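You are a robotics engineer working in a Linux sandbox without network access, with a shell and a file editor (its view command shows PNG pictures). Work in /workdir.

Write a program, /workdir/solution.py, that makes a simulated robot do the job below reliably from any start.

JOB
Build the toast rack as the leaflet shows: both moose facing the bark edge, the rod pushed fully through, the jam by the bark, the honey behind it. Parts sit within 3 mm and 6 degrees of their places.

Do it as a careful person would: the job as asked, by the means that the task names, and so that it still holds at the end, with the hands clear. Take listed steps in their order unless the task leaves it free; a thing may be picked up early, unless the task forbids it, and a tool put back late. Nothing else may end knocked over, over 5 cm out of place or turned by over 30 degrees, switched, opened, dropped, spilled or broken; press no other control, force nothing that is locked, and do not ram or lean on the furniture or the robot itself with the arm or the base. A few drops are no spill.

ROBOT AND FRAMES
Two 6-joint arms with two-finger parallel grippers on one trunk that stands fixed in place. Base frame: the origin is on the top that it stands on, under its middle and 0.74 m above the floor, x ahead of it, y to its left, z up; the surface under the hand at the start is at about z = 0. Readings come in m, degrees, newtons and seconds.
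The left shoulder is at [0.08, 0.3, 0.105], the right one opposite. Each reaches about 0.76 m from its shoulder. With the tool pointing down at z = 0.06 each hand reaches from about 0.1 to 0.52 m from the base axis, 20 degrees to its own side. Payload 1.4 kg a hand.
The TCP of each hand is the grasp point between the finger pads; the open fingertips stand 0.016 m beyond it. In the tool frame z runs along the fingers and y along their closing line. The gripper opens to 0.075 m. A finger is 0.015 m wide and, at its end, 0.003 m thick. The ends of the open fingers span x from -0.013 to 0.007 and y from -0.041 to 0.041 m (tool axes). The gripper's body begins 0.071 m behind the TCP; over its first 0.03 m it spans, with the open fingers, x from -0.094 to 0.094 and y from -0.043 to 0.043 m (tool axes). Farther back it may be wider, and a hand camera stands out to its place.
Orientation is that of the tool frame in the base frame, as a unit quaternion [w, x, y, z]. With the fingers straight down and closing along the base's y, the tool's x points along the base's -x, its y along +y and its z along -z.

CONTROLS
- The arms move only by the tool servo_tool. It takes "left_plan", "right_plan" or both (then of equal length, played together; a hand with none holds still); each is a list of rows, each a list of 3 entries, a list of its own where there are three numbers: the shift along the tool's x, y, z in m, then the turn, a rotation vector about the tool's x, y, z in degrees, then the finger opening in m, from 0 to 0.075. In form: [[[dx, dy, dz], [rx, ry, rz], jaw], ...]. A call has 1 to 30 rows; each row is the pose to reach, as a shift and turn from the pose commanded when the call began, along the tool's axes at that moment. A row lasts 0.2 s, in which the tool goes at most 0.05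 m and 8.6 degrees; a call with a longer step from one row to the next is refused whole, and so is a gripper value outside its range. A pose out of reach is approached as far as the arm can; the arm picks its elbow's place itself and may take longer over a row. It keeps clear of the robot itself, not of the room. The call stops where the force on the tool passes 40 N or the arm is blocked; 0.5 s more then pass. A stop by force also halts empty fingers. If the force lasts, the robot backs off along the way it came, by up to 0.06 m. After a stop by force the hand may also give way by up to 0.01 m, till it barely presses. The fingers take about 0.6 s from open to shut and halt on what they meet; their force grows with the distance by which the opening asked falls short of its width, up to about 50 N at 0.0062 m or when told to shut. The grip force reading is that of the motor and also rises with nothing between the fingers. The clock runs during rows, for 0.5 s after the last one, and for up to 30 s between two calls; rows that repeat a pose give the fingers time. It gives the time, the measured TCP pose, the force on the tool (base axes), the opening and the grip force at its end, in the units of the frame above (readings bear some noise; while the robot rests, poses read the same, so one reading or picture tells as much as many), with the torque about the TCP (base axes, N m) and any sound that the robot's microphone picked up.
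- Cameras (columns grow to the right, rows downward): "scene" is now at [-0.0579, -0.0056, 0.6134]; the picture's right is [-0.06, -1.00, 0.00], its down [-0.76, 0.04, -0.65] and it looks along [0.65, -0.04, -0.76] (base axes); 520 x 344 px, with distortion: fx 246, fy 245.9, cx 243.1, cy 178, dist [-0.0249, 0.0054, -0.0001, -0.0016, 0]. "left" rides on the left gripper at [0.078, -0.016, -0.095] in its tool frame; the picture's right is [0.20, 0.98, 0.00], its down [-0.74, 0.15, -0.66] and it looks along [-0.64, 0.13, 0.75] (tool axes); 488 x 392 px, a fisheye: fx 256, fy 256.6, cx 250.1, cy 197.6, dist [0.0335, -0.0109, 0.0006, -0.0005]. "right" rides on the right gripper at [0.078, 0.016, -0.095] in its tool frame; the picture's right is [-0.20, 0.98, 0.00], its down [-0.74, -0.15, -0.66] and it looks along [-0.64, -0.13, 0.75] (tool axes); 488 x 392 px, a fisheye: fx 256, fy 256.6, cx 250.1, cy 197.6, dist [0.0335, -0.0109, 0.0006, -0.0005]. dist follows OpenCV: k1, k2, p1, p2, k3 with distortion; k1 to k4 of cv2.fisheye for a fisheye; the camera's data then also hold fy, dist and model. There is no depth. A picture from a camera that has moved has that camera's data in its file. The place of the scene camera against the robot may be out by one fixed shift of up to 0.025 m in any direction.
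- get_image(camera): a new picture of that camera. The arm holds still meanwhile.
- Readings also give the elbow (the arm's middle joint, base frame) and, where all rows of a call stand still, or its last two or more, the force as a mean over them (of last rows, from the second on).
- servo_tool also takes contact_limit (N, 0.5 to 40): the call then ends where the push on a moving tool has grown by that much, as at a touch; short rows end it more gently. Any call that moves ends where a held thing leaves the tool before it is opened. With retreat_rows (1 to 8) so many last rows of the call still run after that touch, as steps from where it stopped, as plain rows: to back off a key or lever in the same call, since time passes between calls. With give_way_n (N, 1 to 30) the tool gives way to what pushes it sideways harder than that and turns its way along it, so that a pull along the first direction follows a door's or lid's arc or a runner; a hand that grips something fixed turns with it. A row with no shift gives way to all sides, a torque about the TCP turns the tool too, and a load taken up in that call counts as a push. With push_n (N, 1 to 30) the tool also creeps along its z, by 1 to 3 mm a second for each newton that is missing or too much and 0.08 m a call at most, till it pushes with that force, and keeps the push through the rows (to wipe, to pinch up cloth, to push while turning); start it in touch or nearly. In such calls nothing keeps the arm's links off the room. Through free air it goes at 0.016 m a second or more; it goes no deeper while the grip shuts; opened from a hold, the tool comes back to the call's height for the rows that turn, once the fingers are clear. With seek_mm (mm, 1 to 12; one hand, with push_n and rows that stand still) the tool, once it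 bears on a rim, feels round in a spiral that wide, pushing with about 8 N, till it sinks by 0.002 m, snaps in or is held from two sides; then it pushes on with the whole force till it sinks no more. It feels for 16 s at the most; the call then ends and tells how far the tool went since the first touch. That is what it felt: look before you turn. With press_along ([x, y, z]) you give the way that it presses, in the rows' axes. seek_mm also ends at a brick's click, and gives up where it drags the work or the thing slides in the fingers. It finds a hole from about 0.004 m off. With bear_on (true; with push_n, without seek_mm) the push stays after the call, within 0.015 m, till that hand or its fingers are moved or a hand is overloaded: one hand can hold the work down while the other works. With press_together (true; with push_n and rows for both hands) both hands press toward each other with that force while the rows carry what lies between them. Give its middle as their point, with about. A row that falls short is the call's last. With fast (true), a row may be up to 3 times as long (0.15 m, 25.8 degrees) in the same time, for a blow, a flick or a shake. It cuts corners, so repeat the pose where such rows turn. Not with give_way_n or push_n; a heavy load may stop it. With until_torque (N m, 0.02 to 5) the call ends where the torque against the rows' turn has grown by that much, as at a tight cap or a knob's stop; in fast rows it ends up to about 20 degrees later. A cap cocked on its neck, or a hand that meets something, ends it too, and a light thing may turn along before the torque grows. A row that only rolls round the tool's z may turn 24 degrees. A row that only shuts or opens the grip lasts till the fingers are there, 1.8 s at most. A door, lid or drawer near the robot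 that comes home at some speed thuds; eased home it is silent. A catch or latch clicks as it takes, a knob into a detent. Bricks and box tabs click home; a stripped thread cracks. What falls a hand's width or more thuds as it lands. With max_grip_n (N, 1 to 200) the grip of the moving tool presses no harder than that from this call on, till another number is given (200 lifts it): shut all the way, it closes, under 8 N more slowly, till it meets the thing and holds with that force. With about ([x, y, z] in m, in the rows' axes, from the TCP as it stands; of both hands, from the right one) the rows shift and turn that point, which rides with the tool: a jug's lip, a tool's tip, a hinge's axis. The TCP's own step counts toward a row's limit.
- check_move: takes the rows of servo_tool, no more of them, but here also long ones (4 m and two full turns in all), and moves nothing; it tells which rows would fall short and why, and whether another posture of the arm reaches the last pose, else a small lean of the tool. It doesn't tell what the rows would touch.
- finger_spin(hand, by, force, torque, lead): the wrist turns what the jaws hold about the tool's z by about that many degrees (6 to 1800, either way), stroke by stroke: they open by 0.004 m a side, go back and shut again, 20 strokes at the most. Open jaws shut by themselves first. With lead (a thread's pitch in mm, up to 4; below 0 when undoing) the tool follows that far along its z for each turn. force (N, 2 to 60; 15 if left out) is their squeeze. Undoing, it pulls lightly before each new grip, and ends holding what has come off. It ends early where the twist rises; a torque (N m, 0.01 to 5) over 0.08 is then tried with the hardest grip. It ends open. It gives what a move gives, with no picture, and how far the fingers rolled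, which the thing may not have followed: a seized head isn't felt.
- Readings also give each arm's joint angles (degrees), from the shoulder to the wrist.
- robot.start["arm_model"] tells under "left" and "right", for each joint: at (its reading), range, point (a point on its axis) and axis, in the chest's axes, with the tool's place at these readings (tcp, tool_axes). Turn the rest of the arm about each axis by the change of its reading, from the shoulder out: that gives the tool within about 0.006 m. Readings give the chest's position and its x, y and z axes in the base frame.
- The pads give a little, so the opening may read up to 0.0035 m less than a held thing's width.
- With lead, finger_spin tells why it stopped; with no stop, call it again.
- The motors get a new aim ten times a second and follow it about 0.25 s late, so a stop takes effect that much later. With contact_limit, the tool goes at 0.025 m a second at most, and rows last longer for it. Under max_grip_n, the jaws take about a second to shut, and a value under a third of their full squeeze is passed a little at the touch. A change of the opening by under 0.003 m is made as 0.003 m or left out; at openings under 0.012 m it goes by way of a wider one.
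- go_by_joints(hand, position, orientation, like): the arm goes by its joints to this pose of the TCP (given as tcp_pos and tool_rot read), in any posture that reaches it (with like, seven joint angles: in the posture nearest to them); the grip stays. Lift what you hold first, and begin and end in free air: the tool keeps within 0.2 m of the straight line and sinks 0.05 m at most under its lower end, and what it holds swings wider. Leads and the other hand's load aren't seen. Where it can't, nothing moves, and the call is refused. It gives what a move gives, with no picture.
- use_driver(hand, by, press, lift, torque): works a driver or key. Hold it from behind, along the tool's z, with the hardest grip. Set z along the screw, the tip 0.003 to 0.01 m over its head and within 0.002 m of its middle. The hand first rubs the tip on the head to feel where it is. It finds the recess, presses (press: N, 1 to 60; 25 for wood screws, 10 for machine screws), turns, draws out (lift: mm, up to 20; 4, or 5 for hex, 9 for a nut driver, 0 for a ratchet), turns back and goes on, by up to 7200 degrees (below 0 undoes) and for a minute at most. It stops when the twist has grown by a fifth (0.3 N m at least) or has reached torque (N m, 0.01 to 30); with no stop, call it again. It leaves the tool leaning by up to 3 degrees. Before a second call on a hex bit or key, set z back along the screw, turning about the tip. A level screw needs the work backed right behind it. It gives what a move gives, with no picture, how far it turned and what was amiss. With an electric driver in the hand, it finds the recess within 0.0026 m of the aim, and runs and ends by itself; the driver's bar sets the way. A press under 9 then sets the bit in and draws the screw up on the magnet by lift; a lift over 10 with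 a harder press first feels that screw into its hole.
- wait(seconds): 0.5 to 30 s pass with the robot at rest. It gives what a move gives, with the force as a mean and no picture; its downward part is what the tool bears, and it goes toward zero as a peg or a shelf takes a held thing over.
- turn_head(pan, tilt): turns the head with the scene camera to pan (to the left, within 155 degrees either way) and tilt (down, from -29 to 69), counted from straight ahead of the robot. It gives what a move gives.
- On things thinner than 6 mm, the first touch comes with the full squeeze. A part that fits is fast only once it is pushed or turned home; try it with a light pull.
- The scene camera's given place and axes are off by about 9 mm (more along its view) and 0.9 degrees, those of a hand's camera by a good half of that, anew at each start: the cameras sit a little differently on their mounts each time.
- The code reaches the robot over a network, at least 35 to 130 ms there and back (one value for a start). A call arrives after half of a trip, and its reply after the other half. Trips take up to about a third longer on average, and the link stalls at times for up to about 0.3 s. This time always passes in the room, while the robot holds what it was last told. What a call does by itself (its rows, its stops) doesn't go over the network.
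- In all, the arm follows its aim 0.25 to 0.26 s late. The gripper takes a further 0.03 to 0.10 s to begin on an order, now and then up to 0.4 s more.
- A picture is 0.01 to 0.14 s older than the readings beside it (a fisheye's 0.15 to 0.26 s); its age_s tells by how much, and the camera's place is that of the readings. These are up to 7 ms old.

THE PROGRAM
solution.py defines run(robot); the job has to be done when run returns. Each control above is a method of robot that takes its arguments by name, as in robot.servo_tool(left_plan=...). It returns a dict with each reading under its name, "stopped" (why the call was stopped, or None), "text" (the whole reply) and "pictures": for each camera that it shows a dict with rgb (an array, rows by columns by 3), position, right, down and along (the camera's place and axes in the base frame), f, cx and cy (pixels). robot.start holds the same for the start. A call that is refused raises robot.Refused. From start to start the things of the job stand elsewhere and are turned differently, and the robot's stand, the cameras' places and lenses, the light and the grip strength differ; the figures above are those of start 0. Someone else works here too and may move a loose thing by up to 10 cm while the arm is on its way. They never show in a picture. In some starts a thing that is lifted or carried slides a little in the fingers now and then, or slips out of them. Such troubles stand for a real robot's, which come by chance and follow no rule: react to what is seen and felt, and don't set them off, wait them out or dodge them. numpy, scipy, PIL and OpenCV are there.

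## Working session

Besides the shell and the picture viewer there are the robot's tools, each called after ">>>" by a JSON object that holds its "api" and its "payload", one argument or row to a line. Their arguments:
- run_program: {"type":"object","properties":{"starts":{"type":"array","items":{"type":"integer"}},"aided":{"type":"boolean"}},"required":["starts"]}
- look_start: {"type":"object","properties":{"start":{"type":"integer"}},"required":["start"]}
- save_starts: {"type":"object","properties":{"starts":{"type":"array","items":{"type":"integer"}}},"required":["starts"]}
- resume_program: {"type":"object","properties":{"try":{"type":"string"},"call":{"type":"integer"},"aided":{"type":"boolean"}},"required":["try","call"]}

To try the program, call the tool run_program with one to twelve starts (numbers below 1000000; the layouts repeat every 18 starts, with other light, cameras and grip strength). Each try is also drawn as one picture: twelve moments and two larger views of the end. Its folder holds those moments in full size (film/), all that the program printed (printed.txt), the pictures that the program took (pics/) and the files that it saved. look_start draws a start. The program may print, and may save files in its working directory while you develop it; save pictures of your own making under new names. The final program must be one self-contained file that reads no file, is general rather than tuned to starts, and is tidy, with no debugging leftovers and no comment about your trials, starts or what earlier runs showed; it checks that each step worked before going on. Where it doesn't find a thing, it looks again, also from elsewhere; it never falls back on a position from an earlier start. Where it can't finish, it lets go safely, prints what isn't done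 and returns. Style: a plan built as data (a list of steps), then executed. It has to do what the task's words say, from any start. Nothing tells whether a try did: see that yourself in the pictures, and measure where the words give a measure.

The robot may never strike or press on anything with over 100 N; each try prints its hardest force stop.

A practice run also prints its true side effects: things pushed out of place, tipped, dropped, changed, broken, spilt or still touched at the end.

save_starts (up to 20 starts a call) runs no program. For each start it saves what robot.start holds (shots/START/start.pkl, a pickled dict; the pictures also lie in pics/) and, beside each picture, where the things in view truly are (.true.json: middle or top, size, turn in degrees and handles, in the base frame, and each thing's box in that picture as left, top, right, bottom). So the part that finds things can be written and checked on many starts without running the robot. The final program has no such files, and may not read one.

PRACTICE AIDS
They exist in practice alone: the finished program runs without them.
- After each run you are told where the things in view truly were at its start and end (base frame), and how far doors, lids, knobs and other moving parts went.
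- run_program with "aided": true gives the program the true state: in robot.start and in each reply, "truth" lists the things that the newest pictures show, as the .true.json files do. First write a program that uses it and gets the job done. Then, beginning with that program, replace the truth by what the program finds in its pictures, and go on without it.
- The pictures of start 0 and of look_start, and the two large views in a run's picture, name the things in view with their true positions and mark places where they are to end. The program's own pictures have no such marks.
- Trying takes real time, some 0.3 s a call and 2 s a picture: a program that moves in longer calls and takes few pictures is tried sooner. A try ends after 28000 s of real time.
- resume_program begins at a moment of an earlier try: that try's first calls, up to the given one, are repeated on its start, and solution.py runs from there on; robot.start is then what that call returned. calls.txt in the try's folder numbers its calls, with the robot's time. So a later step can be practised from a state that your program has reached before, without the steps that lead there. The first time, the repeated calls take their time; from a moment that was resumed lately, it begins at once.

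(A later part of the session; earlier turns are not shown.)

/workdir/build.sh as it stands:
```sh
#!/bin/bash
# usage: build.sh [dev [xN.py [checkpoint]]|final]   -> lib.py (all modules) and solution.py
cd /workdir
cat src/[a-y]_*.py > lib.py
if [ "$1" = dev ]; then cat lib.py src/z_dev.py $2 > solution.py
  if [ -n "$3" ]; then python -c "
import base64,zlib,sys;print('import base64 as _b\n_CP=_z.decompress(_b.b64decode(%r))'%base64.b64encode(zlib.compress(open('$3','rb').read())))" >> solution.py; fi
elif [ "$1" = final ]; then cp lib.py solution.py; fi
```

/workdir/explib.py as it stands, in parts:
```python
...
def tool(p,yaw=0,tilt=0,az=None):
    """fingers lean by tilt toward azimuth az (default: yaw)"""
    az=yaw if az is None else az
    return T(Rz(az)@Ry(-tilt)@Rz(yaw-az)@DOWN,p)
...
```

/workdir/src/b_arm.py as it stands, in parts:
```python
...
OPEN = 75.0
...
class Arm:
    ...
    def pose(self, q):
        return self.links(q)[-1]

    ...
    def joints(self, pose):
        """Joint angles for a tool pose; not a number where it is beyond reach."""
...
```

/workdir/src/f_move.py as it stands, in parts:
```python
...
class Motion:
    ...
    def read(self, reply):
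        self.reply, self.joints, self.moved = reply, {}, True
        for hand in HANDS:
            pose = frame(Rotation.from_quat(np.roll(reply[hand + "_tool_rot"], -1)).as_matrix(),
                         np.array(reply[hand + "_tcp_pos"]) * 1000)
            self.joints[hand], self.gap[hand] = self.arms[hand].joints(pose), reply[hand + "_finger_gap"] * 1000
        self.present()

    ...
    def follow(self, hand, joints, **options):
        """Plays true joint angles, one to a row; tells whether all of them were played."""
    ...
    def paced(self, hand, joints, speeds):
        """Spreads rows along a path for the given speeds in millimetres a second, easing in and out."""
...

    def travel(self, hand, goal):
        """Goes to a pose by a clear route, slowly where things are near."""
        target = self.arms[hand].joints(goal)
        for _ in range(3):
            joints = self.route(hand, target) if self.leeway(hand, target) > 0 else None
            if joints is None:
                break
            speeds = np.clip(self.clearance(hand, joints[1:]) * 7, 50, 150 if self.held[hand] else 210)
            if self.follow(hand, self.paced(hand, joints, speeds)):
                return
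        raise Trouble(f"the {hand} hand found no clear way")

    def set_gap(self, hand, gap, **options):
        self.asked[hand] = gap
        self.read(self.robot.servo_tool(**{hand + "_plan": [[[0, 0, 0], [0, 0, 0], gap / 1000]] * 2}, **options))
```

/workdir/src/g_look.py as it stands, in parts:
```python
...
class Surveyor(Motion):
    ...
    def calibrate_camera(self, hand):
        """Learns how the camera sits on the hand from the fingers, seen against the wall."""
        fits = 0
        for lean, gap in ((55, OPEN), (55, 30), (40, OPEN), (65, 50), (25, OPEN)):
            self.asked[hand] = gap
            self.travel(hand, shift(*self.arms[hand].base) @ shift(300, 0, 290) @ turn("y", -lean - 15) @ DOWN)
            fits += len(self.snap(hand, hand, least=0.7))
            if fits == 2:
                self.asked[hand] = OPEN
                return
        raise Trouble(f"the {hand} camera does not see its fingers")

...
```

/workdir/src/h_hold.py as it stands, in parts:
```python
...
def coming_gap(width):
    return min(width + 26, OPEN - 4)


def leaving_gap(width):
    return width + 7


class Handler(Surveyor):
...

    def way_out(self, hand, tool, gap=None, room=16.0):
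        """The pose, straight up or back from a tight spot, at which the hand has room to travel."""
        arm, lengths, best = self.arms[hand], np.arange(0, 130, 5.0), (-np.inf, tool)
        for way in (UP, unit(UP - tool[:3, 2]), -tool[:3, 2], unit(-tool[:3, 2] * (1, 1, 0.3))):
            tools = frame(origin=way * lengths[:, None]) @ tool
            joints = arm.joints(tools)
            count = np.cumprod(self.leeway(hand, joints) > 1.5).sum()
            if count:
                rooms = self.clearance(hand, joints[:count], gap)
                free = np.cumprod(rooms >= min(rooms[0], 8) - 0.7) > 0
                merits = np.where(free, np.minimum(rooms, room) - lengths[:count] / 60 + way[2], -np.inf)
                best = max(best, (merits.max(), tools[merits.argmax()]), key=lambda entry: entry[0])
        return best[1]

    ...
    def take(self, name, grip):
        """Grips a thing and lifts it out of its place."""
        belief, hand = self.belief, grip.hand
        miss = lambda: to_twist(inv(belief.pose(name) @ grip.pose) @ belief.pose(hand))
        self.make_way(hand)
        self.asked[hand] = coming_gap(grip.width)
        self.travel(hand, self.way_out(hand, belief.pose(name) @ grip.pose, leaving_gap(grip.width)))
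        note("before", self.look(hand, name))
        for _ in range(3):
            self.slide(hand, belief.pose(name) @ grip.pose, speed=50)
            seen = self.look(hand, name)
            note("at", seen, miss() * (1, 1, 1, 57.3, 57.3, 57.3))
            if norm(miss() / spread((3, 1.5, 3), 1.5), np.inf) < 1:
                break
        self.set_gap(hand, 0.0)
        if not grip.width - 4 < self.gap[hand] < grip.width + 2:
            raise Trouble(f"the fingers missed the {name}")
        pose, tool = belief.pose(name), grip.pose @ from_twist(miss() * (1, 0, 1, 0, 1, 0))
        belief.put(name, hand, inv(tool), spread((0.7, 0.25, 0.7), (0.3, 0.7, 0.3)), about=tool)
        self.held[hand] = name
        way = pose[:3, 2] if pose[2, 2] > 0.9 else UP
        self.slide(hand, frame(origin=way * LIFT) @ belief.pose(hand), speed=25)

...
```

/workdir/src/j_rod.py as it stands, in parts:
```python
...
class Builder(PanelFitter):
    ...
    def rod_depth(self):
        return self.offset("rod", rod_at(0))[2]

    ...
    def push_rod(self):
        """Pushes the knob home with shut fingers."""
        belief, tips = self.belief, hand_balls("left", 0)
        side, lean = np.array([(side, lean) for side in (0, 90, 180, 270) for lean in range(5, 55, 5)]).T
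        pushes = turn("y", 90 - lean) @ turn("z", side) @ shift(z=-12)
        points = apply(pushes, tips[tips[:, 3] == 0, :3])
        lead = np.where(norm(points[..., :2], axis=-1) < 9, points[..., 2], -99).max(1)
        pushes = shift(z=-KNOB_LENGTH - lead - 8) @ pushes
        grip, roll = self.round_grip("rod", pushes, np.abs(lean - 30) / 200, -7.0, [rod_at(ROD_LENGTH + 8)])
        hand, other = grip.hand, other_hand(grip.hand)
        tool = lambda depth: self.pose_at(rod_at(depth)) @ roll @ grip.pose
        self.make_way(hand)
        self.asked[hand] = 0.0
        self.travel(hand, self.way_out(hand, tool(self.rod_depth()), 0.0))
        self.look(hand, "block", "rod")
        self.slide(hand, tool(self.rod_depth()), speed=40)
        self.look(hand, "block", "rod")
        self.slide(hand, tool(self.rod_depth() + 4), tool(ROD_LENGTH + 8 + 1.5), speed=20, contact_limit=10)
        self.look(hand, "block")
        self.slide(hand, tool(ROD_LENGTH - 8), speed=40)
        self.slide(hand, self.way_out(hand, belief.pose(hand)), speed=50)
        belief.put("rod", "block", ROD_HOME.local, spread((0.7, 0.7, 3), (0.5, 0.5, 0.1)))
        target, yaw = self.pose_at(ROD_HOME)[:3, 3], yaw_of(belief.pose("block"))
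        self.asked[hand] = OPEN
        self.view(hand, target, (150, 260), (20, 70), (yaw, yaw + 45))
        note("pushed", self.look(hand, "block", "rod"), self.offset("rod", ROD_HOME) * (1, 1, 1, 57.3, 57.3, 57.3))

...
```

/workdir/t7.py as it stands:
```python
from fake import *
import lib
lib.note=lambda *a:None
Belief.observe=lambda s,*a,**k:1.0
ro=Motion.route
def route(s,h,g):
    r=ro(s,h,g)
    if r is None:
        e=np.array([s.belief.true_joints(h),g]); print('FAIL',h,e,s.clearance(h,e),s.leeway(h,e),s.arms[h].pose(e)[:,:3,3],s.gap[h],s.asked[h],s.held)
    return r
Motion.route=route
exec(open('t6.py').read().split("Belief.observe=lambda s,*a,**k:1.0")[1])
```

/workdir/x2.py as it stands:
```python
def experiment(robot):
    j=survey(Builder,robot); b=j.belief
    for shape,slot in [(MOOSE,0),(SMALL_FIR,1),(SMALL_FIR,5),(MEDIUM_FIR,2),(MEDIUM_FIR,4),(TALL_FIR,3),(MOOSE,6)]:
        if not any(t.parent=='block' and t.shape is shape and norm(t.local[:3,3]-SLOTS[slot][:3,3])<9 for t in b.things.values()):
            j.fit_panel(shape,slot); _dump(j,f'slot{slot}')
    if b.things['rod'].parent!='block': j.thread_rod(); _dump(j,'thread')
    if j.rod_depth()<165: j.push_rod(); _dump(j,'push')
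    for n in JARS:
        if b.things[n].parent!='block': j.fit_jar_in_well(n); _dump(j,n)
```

```bash
cd /workdir; python - <<'EOF'
p='src/h_hold.py'; s=open(p).read()
s=s.replace('''                free = np.cumprod(rooms >= min(rooms[0], 8) - 0.7) > 0
                merits = np.where(free, np.minimum(rooms, room) - lengths[:count] / 60 + way[2], -np.inf)
''','''                least = np.minimum.accumulate(np.minimum(rooms, 7))
                merits = np.where(least > min(rooms[0], 4) - 2.5, np.minimum(rooms, room) + least - lengths[:count] / 60 + way[2], -np.inf)
''').replace("room=16.0","room=18.0")
s=s.replace('''        self.asked[hand] = coming_gap(grip.width)
        self.travel(hand, self.way_out(hand, belief.pose(name) @ grip.pose, leaving_gap(grip.width)))
''','''        gap = coming_gap(grip.width)
        self.travel(hand, self.way_out(hand, belief.pose(name) @ grip.pose, gap), gap)
''')
open(p,'w').write(s)
p='src/f_move.py'; s=open(p).read()
s=s.replace('''    def travel(self, hand, goal):
        """Goes to a pose by a clear route, slowly where things are near."""
        target = self.arms[hand].joints(goal)
''','''    def travel(self, hand, goal, gap=None):
        """Goes to a pose by a clear route, slowly where things are near; the fingers narrow before it or widen after it."""
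        target = self.arms[hand].joints(goal)
        if gap is not None and gap < self.asked[hand]:
            self.set_gap(hand, gap)
''')
s=s.replace('''            if self.follow(hand, self.paced(hand, joints, speeds)):
                return
''','''            if self.follow(hand, self.paced(hand, joints, speeds)):
                if gap is not None and gap > self.asked[hand]:
                    self.set_gap(hand, gap)
                return
''')
open(p,'w').write(s)
p='src/g_look.py'; s=open(p).read()
s=s.replace('''            if fits == 2:
                self.asked[hand] = OPEN
''','''            if fits == 2:
''')
open(p,'w').write(s)
p='src/j_rod.py'; s=open(p).read()
s=s.replace('''        self.asked[hand] = 0.0
        self.travel(hand, self.way_out(hand, tool(self.rod_depth()), 0.0))''','''        self.travel(hand, self.way_out(hand, tool(self.rod_depth()), 0.0), 0.0)''').replace("        self.asked[hand] = OPEN\n","")
open(p,'w').write(s)
EOF
./build.sh; python t7.py $(seq 0 17) | grep -v plan
```

```text
0
   rows 1038 calls 183 pics 66 cpu 12.6
1
   rows 1103 calls 195 pics 71 cpu 9.6
2
   rows 1078 calls 196 pics 71 cpu 9.8
3
   rows 1068 calls 184 pics 66 cpu 9.3
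4
   rows 1122 calls 197 pics 71 cpu 14.2
5
   rows 1080 calls 196 pics 71 cpu 9.3
6
   rows 1059 calls 185 pics 66 cpu 11.3
7
   rows 1117 calls 197 pics 71 cpu 17.1
8
FAIL right [[ -10.5    4.2  121.2   50.9  104.6 -103.9]
 [ -11.     0.5  115.6   56.   119.    74. ]] [-6.  20.4] [14.1 32. ] [[ 338.3 -163.9   51.8]
 [ 336.3 -201.8   75.7]] 0.0 0.0 {'left': None, 'right': None}
   TROUBLE the right hand found no clear way ['<module>:11', 'push_rod:1459', 'travel:985']
   rows 826 calls 143 pics 52 cpu 15.5
9
   rows 1080 calls 196 pics 71 cpu 10.2
10
   rows 1059 calls 184 pics 66 cpu 11.2
11
   rows 1041 calls 182 pics 66 cpu 15.8
12
   rows 1104 calls 185 pics 66 cpu 11.3
13
FAIL left [[ 64.5  52.7  37.3  71.  133.9  92.2]
 [-18.  -16.9  93.9  78.   90.   -0. ]] [-3.6 30. ] [ 8.6 10. ] [[ 371.9 -160.3  113.4]
 [ 278.7  371.1  235. ]] 17.2 13.0 {'left': None, 'right': None}
   TROUBLE the left hand found no clear way ['<module>:11', 'push_rod:1458', 'make_way:1060', 'stand_by:1053', 'travel:985']
   rows 879 calls 154 pics 57 cpu 18.1
14
   rows 1108 calls 185 pics 66 cpu 10.4
15
   rows 1048 calls 182 pics 66 cpu 8.9
16
   rows 1105 calls 185 pics 66 cpu 13.3
17
   rows 1066 calls 185 pics 66 cpu 9.7
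```

```bash
cd /workdir; ./build.sh dev x2.py
```

```text
(no output)
```

>>> {"api": "run_program", "payload": {
  "starts": [3,14],
  "aided": true
}}

```text
start 3: the program ran to its end; ended at 452 s after 309 calls; force stops 0; side effects: toast rod is still touched; picture: runs/012_start3/film.png
truly, at the start (base frame, m): slotted maple block middle [0.319, 0.113, 0.017], turned -84.0 degrees; moose end panel middle [0.34, 0.448, 0.065], turned -90.0 degrees; small fir divider middle [0.357, -0.111, 0.058], turned -94.0 degrees; medium fir divider middle [0.442, -0.116, 0.068], turned -94.0 degrees; tall fir divider middle [0.425, 0.332, 0.078], turned -90.0 degrees; medium fir divider middle [0.435, -0.232, 0.068], turned -94.0 degrees; small fir divider middle [0.35, -0.227, 0.058], turned -94.0 degrees; moose end panel middle [0.34, 0.332, 0.065], turned -90.0 degrees; brass tie rod middle [0.255, -0.163, 0.027], turned -94.0 degrees; mini jam jar middle [0.433, 0.216, 0.025], turned 3.0 degrees; mini honey jar middle [0.175, 0.459, 0.025], turned -84.0 degrees; fir parts board middle [0.349, -0.169, 0.014], turned -94.0 degrees; moose parts board middle [0.335, 0.39, 0.013], turned -90.0 degrees; leaflet middle [0.597, 0.085, 0.133], turned -89.0 degrees; cracker pack middle [0.28, -0.537, 0.011], turned -88.0 degrees; brown pizza box left lid wing middle [0.383, -0.662, 0.002], turned to 0.0 degrees (shut 90.0, open 0.0)
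truly, at the end (base frame, m): slotted maple block middle [0.319, 0.113, 0.017], turned -84.0 degrees; moose end panel middle [0.315, 0.156, 0.073], turned 6.0 degrees; small fir divider middle [0.33, 0.027, 0.066], turned 6.0 degrees; medium fir divider middle [0.327, 0.052, 0.076], turned 6.0 degrees; tall fir divider middle [0.324, 0.078, 0.086], turned -174.0 degrees; medium fir divider middle [0.321, 0.104, 0.076], turned -174.0 degrees; small fir divider middle [0.318, 0.13, 0.066], turned -174.0 degrees; moose end panel middle [0.333, 0.002, 0.073], turned 6.0 degrees; brass tie rod middle [0.339, -0.05, 0.045], turned -83.0 degrees; mini honey jar middle [0.175, 0.459, 0.025], turned -84.0 degrees; fir parts board middle [0.349, -0.169, 0.014], turned -94.0 degrees; leaflet middle [0.597, 0.085, 0.133], turned -89.0 degrees; cracker pack middle [0.28, -0.537, 0.011], turned -88.0 degrees; marshmallow pack middle [0.18, -0.553, 0.012], turned -94.0 degrees
truly, parts that move: brown pizza box left lid wing turns from 90 (shut) to 0 (open) degrees: 0 at the start, 0 to 0 on the way, 0 at the end; brown pizza box left back ear turns from 90 (shut) to 0 (open) degrees: 0 at the start, 0 to 0 on the way, 0 at the end; brown pizza box left side turns from 90 (shut) to 0 (open) degrees: 0 at the start, 0 to 0 on the way, 0 at the end
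Traceback (most recent call last):
  File "solution.py", line 1519, in run
    try: (globals().get('experiment') or _run)(_Rec(robot))
         ~~~~~~~~~~~~~~~~~~~~~~~~~~~~~~~~~~~~~^^^^^^^^^^^^^
  File "solution.py", line 1547, in experiment
    if b.things['rod'].parent!='block': j.thread_rod(); _dump(j,'thread')
                                        ~~~~~~~~~~~~^^
  File "solution.py", line 1441, in thread_rod
    raise Trouble("the rod caught on a panel")
<run_path>.Trouble: the rod caught on a panel

cpu 21 calls 310

start 14: the program ran to its end; ended at 279 s after 186 calls; force stops 0; side effects: toast small1 is still touched; picture: runs/012_start14/film.png
truly, at the start (base frame, m): slotted maple block middle [0.338, 0.009, 0.017], turned -88.0 degrees; moose end panel middle [0.34, 0.348, 0.065], turned -90.0 degrees; small fir divider middle [0.342, -0.211, 0.058], turned -90.0 degrees; medium fir divider middle [0.427, -0.21, 0.068], turned -90.0 degrees; tall fir divider middle [0.425, 0.232, 0.078], turned -90.0 degrees; medium fir divider middle [0.427, -0.326, 0.068], turned -90.0 degrees; small fir divider middle [0.342, -0.327, 0.058], turned -90.0 degrees; moose end panel middle [0.34, 0.232, 0.065], turned -90.0 degrees; brass tie rod middle [0.243, -0.269, 0.027], turned -90.0 degrees; mini jam jar middle [0.265, 0.391, 0.035], turned -41.0 degrees; mini honey jar middle [0.209, 0.074, 0.025], turned 106.0 degrees; moose parts board middle [0.335, 0.29, 0.013], turned -90.0 degrees; fir parts board middle [0.337, -0.269, 0.014], turned -90.0 degrees; leaflet middle [0.611, -0.012, 0.133], turned -90.0 degrees; cracker pack middle [0.28, -0.637, 0.011], turned -88.0 degrees; marshmallow pack middle [0.18, -0.653, 0.012],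 turned -94.0 degrees
truly, at the end (base frame, m): slotted maple block middle [0.338, 0.009, 0.017], turned -88.0 degrees; moose end panel middle [0.338, 0.052, 0.073], turned 2.0 degrees; small fir divider middle [0.342, -0.078, 0.08], turned 2.0 degrees; medium fir divider middle [0.427, -0.21, 0.068], turned -90.0 degrees; tall fir divider middle [0.425, 0.232, 0.078], turned -90.0 degrees; medium fir divider middle [0.427, -0.326, 0.068], turned -90.0 degrees; small fir divider middle [0.339, 0.026, 0.066], turned 2.0 degrees; moose end panel middle [0.34, 0.232, 0.065], turned -90.0 degrees; brass tie rod middle [0.243, -0.269, 0.027], turned -90.0 degrees; mini honey jar middle [0.209, 0.074, 0.025], turned 106.0 degrees; fir parts board middle [0.337, -0.269, 0.014], turned -90.0 degrees; leaflet middle [0.611, -0.012, 0.133], turned -90.0 degrees; cracker pack middle [0.28, -0.637, 0.011], turned -88.0 degrees; moose parts board middle [0.335, 0.29, 0.013], turned -90.0 degrees; marshmallow pack middle [0.18, -0.653, 0.012], turned -94.0 degrees; milk chocolate middle [0.095, -0.655, 0.008], turned -87.0 degrees
Traceback (most recent call last):
  File "solution.py", line 1519, in run
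    try: (globals().get('experiment') or _run)(_Rec(robot))
         ~~~~~~~~~~~~~~~~~~~~~~~~~~~~~~~~~~~~~^^^^^^^^^^^^^
  File "solution.py", line 1546, in experiment
    j.fit_panel(shape,slot); _dump(j,f'slot{slot}')
    ~~~~~~~~~~~^^^^^^^^^^^^
  File "solution.py", line 1369, in fit_panel
    self.insert(grip.hand, place, spread((0.6, 0.5, 2.5), (1.2, 1.0, 0.7)))
    ~~~~~~~~~~~^^^^^^^^^^^^^^^^^^^^^^^^^^^^^^^^^^^^^^^^^^^^^^^^^^^^^^^^^^^^
  File "solution.py", line 1307, in insert
    raise Trouble(f"the {name} did not go in")
<run_path>.Trouble: the first small fir did not go in

cpu 14 calls 187
```

```bash
cd /workdir; python show.py 012_start3 notes | cut -c1-170; python show.py 012_start14 notes | cut -c1-170
```

```text
85 # plan first moose 0.75 [('left', array([ 0.,  0., 49.]), 5, 'block')]
89 # before ['first moose']
92 # at ['first moose'] [-1.2 -1.2 -0.  -0.1 -0.1  0.2]
97 # way in ['block', 'first moose']
100 # hover 2 [-1.5  0.1 -0.7  0.   0.3  0.1]
103 # hover 2 [ 1.3 -0.7  0.2  0.  -0.2  0.1]
106 # hover 2 [ 0.1 -0.1 -0.3  0.1 -0.1  0.1]
107 # STOP stopped in row 11 (left hand): the force on the tool changed by as much as was asked; the commanded pose now lies on the row's line, as far along as the tool g
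107 # down False [ 0.2  0.   0.6 -0.2 -0.1 -0.1] [0.1, 0.9, 1.1]
111 # placed first moose ['first moose'] [-0.2 -0.3  0.1 -0.7  0.1 -0.1]
111 # plan second small fir 0.42 [('right', array([ 0.,  0., 70.]), 35, 'block')]
116 # before ['second small fir']
119 # at ['second small fir'] [-0.4  0.1  0.1  0.  -0.  -0.3]
124 # way in ['block', 'second small fir']
127 # hover 2 [ 1.7  0.6 -2.3  0.4 -0.5 -0.1]
130 # hover 2 [-0.7 -1.4  2.4 -0.4  0.3 -0.2]
133 # hover 2 [-0.1 -0.3  0.1 -0.1  0.2 -0.2]
134 # down True [-0.2  0.3 -0.7  0.2  0.1  0.2] [0.5, 1.4, 5.1]
138 # placed second small fir ['second small fir'] [ 0.2  0.1  0.2 -0.2 -0.   0.2]
138 # plan first small fir 1.0 [('left', array([ 0.,  0., 46.]), 25, 'block')]
143 # before ['first small fir']
146 # at ['first small fir'] [-0.8  0.1 -0.3 -0.1  0.1  0.1]
151 # way in ['block', 'first small fir']
154 # hover 2 [ 1.2  0.5  0.9  0.  -0.5  0.4]
157 # hover 2 [ 0.9  1.   0.3  0.2 -0.5 -0.1]
160 # hover 2 [-0.3 -0.4  0.1 -0.2 -0.2 -0.2]
161 # down True [ 0.2 -0.6  0.1 -0.1  0.  -0.1] [-0.8, -0.9, 4.8]
165 # placed first small fir ['first small fir'] [ 0.2 -0.4  0.3 -0.3  0.2  0.5]
165 # plan second medium fir 0.96 [('right', array([ 0.,  0., 58.]), 35, 'block')]
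170 # before ['second medium fir']
173 # at ['second medium fir'] [ 0.2 -0.   0.4 -0.3 -0.2 -0.3]
178 # way in ['block', 'second medium fir']
181 # hover 2 [ 1.   0.9 -1.9  0.3  0.   0.1]
184 # hover 2 [ 0.5 -0.8  0.5 -0.1 -0.1  0.2]
187 # hover 2 [-0.5  0.2 -0.2 -0.  -0.   0.1]
188 # down True [ 0.8 -0.7  0.2 -0.1 -0.2 -0.3] [0.5, 2.5, 3.3]
192 # placed second medium fir ['second medium fir'] [-0.1  0.1  0.3  0.2 -0.1 -0.5]
192 # plan first medium fir 1.0 [('left', array([ 0.,  0., 58.]), 45, 'block')]
197 # before ['first medium fir']
200 # at ['first medium fir'] [ 0.5  0.7 -0.   0.  -0.5  0.2]
205 # way in ['block', 'first medium fir']
208 # hover 2 [-0.5 -1.5  2.7 -0.1 -0.2  0.1]
211 # hover 2 [ 0.1  0.4 -1.  -0.  -0.3  0.2]
212 # down True [-0.1 -0.2 -0.4 -0.   0.2 -0.1] [-1.0, -1.3, 4.7]
216 # placed first medium fir ['first medium fir'] [-0.   0.   0.4  0.2 -0.  -0.2]
216 # plan tall fir 0.54 [('left', array([ 0.,  0., 70.]), 25, 'block')]
220 # before ['tall fir']
223 # at ['tall fir'] [ 0.2 -0.2 -1.3 -0.3  0.1 -0.3]
228 # way in ['block', 'tall fir']
231 # hover 2 [-0.5 -0.4 -0.7  0.  -0.  -0.1]
232 # down True [-0.2  0.2  0.4  0.   0.1 -0.1] [0.6, 0.7, 1.1]
236 # placed tall fir ['tall fir'] [-0.1 -0.3  0.1 -0.  -0.2  0.1]
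236 # plan second moose 0.97 [('left', array([-18.,   0.,  56.]), 15, 'block')]
240 # before ['second moose']
243 # at ['second moose'] [-1.3 -0.5 -0.7  0.2 -0.2  0.1]
248 # way in ['block', 'second moose']
251 # hover 2 [-1.6  0.9 -1.2  0.1  0.5 -0.2]
254 # hover 2 [ 0.6 -0.   0.6  0.  -0.2 -0.1]
255 # STOP stopped in row 11 (left hand): the force on the tool changed by as much as was asked; the commanded pose now lies on the row's line, as far along as the tool g
255 # down False [ 0.1 -0.1  1.1  0.  -0.2  0.3] [-1.7, 1.6, 0.7]
259 # placed second moose ['second moose'] [-0.1 -0.1  0.1 -0.3 -0.1  0.2]
259 # round rod 0.91 right [ 262.  -247.5   33.9   12.   -12.1   87.2] [ 365.5 -195.1   51.6   12.9  -11.1   96.4]
264 # before ['rod']
267 # at ['rod'] [-0.4  0.8 -0.1  0.1 -0.3 -0.2]
275 # own ['rod']
278 # helper ['rod']
281 # helper ['block', 'rod']
285 # rod -6 True (['rod'], ['rod']) [-2.4  0.6  1.3  0.1 -0.5  0.2] [-1.0, -0.7, -0.6]
289 # rod -6 True (['rod'], ['rod']) [-0.2  0.2  1.2  0.1 -0.2  0.2] [-1.2, 0.0, -0.7]
293 # rod 20 True (['rod'], ['rod']) [-0.1 -0.7 -2.4  0.   0.1 -0.1] [-1.6, -1.7, -0.9]
297 # rod 50 True (['block', 'rod'], ['rod']) [ 1.4  2.3 -4.9 -0.7 -0.  -0.2] [0.5, -5.2, -1.2]
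301 # rod 50 True (['block', 'rod'], ['rod']) [ 2.2  3.3 -2.9 -1.2  0.3 -0.3] [2.6, -6.0, -0.5]
302 # STOP None ['right hand out of reach, approached as far as the arm can']
305 # rod 82 False (['block', 'rod'], ['rod']) [  2.8   3.6 -31.5  -1.1   0.5  -0.8] [2.7, -7.6, -2.8]
306 # STOP None ['right hand out of reach, approached as far as the arm can']
309 # rod 82 False (['block', 'rod'], ['rod']) [  3.1   3.4 -31.7  -1.    0.5  -0.7] [2.5, -7.3, -1.7]
86 # plan first moose 1.0 [('left', array([ 0.,  0., 49.]), 10, 'block')]
90 # before ['first moose']
93 # at ['first moose'] [ 1.  -0.5 -0.5  0.1 -0.   0.2]
98 # way in ['block', 'first moose']
101 # hover 2 [-0.4 -0.9  0.2 -0.  -0.1 -0.1]
104 # hover 2 [-0.1 -0.3 -0.1  0.  -0.1  0. ]
105 # down True [ 0.4  0.3  0.5 -0.  -0.2  0. ] [1.5, -0.9, 6.0]
109 # placed first moose ['first moose'] [ 0.3  0.2  0.4  0.1 -0.  -0.4]
109 # plan second small fir 0.8 [('right', array([ 0.,  0., 70.]), 10, 'block')]
114 # before ['second small fir']
117 # at ['second small fir'] [ 1.1  0.2  0.1 -0.3 -0.2  0. ]
122 # way in ['block', 'second small fir']
125 # hover 2 [-1.  -0.7 -1.7 -0.2  0.6 -0.2]
128 # hover 2 [ 0.3 -0.9  0.6 -0.3  0.1  0.3]
131 # hover 2 [ 0.2  0.1 -0.2 -0.  -0.1  0.3]
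132 # down True [ 0.1  0.4  0.8  0.2 -0.3 -0.1] [2.1, 1.4, 5.6]
136 # placed second small fir ['second small fir'] [ 0.   0.1 -0.2 -0.2 -0.  -0.2]
136 # plan first small fir 1.0 [('left', array([ 0.,  0., 46.]), 45, 'block')]
141 # before ['first small fir']
144 # at ['first small fir'] [-2.9 -0.9 -0.9  0.2  0.2  0.3]
149 # way in ['block', 'first small fir']
152 # hover 2 [-1.3  1.8  0.3  0.4 -0.2 -0.1]
155 # hover 2 [-0.3 -0.3  1.3  0.  -0.2  0.2]
156 # STOP stopped in row 7 (left hand): the force on the tool changed by as much as was asked; the commanded pose now lies on the row's line, as far along as the tool go
156 # down False [-0.1 -0.3 12.9 -0.2  0.   0.2] [-1.3, 0.1, 0.8]
159 # hover 2 [ 0.9 -1.2 -1.4 -0.1 -0.1 -0. ]
162 # hover 2 [-0.7 -0.2  0.9 -0.   0.1 -0.2]
165 # hover 2 [-0.2  0.1  1.  -0.   0.1 -0.1]
166 # STOP stopped in row 6 (left hand): the force on the tool changed by as much as was asked; the commanded pose now lies on the row's line, as far along as the tool go
166 # down False [-0.5 -0.2 12.9  0.1 -0.3 -0.2] [-0.9, 2.9, -1.0]
169 # hover 2 [ 0.7 -0.1 -0.7  0.1 -0.1  0.3]
172 # hover 2 [ 0.1  1.1 -1.3  0.3  0.   0.2]
175 # hover 2 [-0.1 -0.9  1.7 -0.3 -0.  -0.2]
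178 # hover 2 [-0.2 -0.3  0.1 -0.2 -0.  -0.2]
179 # STOP stopped in row 6 (left hand): the force on the tool changed by as much as was asked; the commanded pose now lies on the row's line, as far along as the tool go
179 # down False [-0.4  1.3 13.   0.6 -0.2  0.1] [-0.5, 1.7, -0.4]
182 # hover 2 [-0.  -1.  -1.5 -0.2  0.4  0. ]
185 # hover 2 [ 0.4  0.4  0.2 -0.2  0.1  0.2]
186 # STOP stopped in row 7 (left hand): the force on the tool changed by as much as was asked; the commanded pose now lies on the row's line, as far along as the tool go
186 # down False [ 0.4  0.5 13.2 -0.1 -0.4  0.1] [-0.4, 0.9, -1.3]
```

```bash
cd /workdir; ls; ls src runs; wc -l src/*; cat build.sh
```

```text
blk0.pkl
blockfit.py
build.sh
cal0.py
calfit0.py
calfit1.py
calfit2.py
calg.py
calls.py
e1.py
e2.py
e3.py
explib.py
fake.py
feas.py
fing.pkl
fing.py
gam.py
jartest.py
kin.py
lib.py
pics
rect.py
rect2.py
refit.py
runs
shapefit.py
sheet.py
shots
show.py
solution.py
src
start0
t1.py
t2.py
t3.py
t4.py
t5.py
t6.py
t7.py
tones.py
up.py
v
vis.py
x1.py
x2.py
runs:
002_start2
003_start0
004_start0
004_start4
005_start0
006_start0
006_start2
007_start0
007_start2
008_start1
008_start16
009_start1
009_start16
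010_start0
011_start0
012_start14
012_start3

src:
a_kit.py
b_arm.py
c_see.py
d_belief.py
e_find.py
f_move.py
g_look.py
h_hold.py
i_panel.py
j_rod.py
z_dev.py
  276 src/a_kit.py
  111 src/b_arm.py
  160 src/c_see.py
  164 src/d_belief.py
   61 src/e_find.py
  218 src/f_move.py
  185 src/g_look.py
  132 src/h_hold.py
   62 src/i_panel.py
  109 src/j_rod.py
   63 src/z_dev.py
 1541 total
#!/bin/bash
# usage: build.sh [dev [xN.py [checkpoint]]|final]   -> lib.py (all modules) and solution.py
cd /workdir
cat src/[a-y]_*.py > lib.py
if [ "$1" = dev ]; then cat lib.py src/z_dev.py $2 > solution.py
  if [ -n "$3" ]; then python -c "
import base64,zlib,sys;print('import base64 as _b\n_CP=_z.decompress(_b.b64decode(%r))'%base64.b64encode(zlib.compress(open('$3','rb').read())))" >> solution.py; fi
elif [ "$1" = final ]; then cp lib.py solution.py; fi
```

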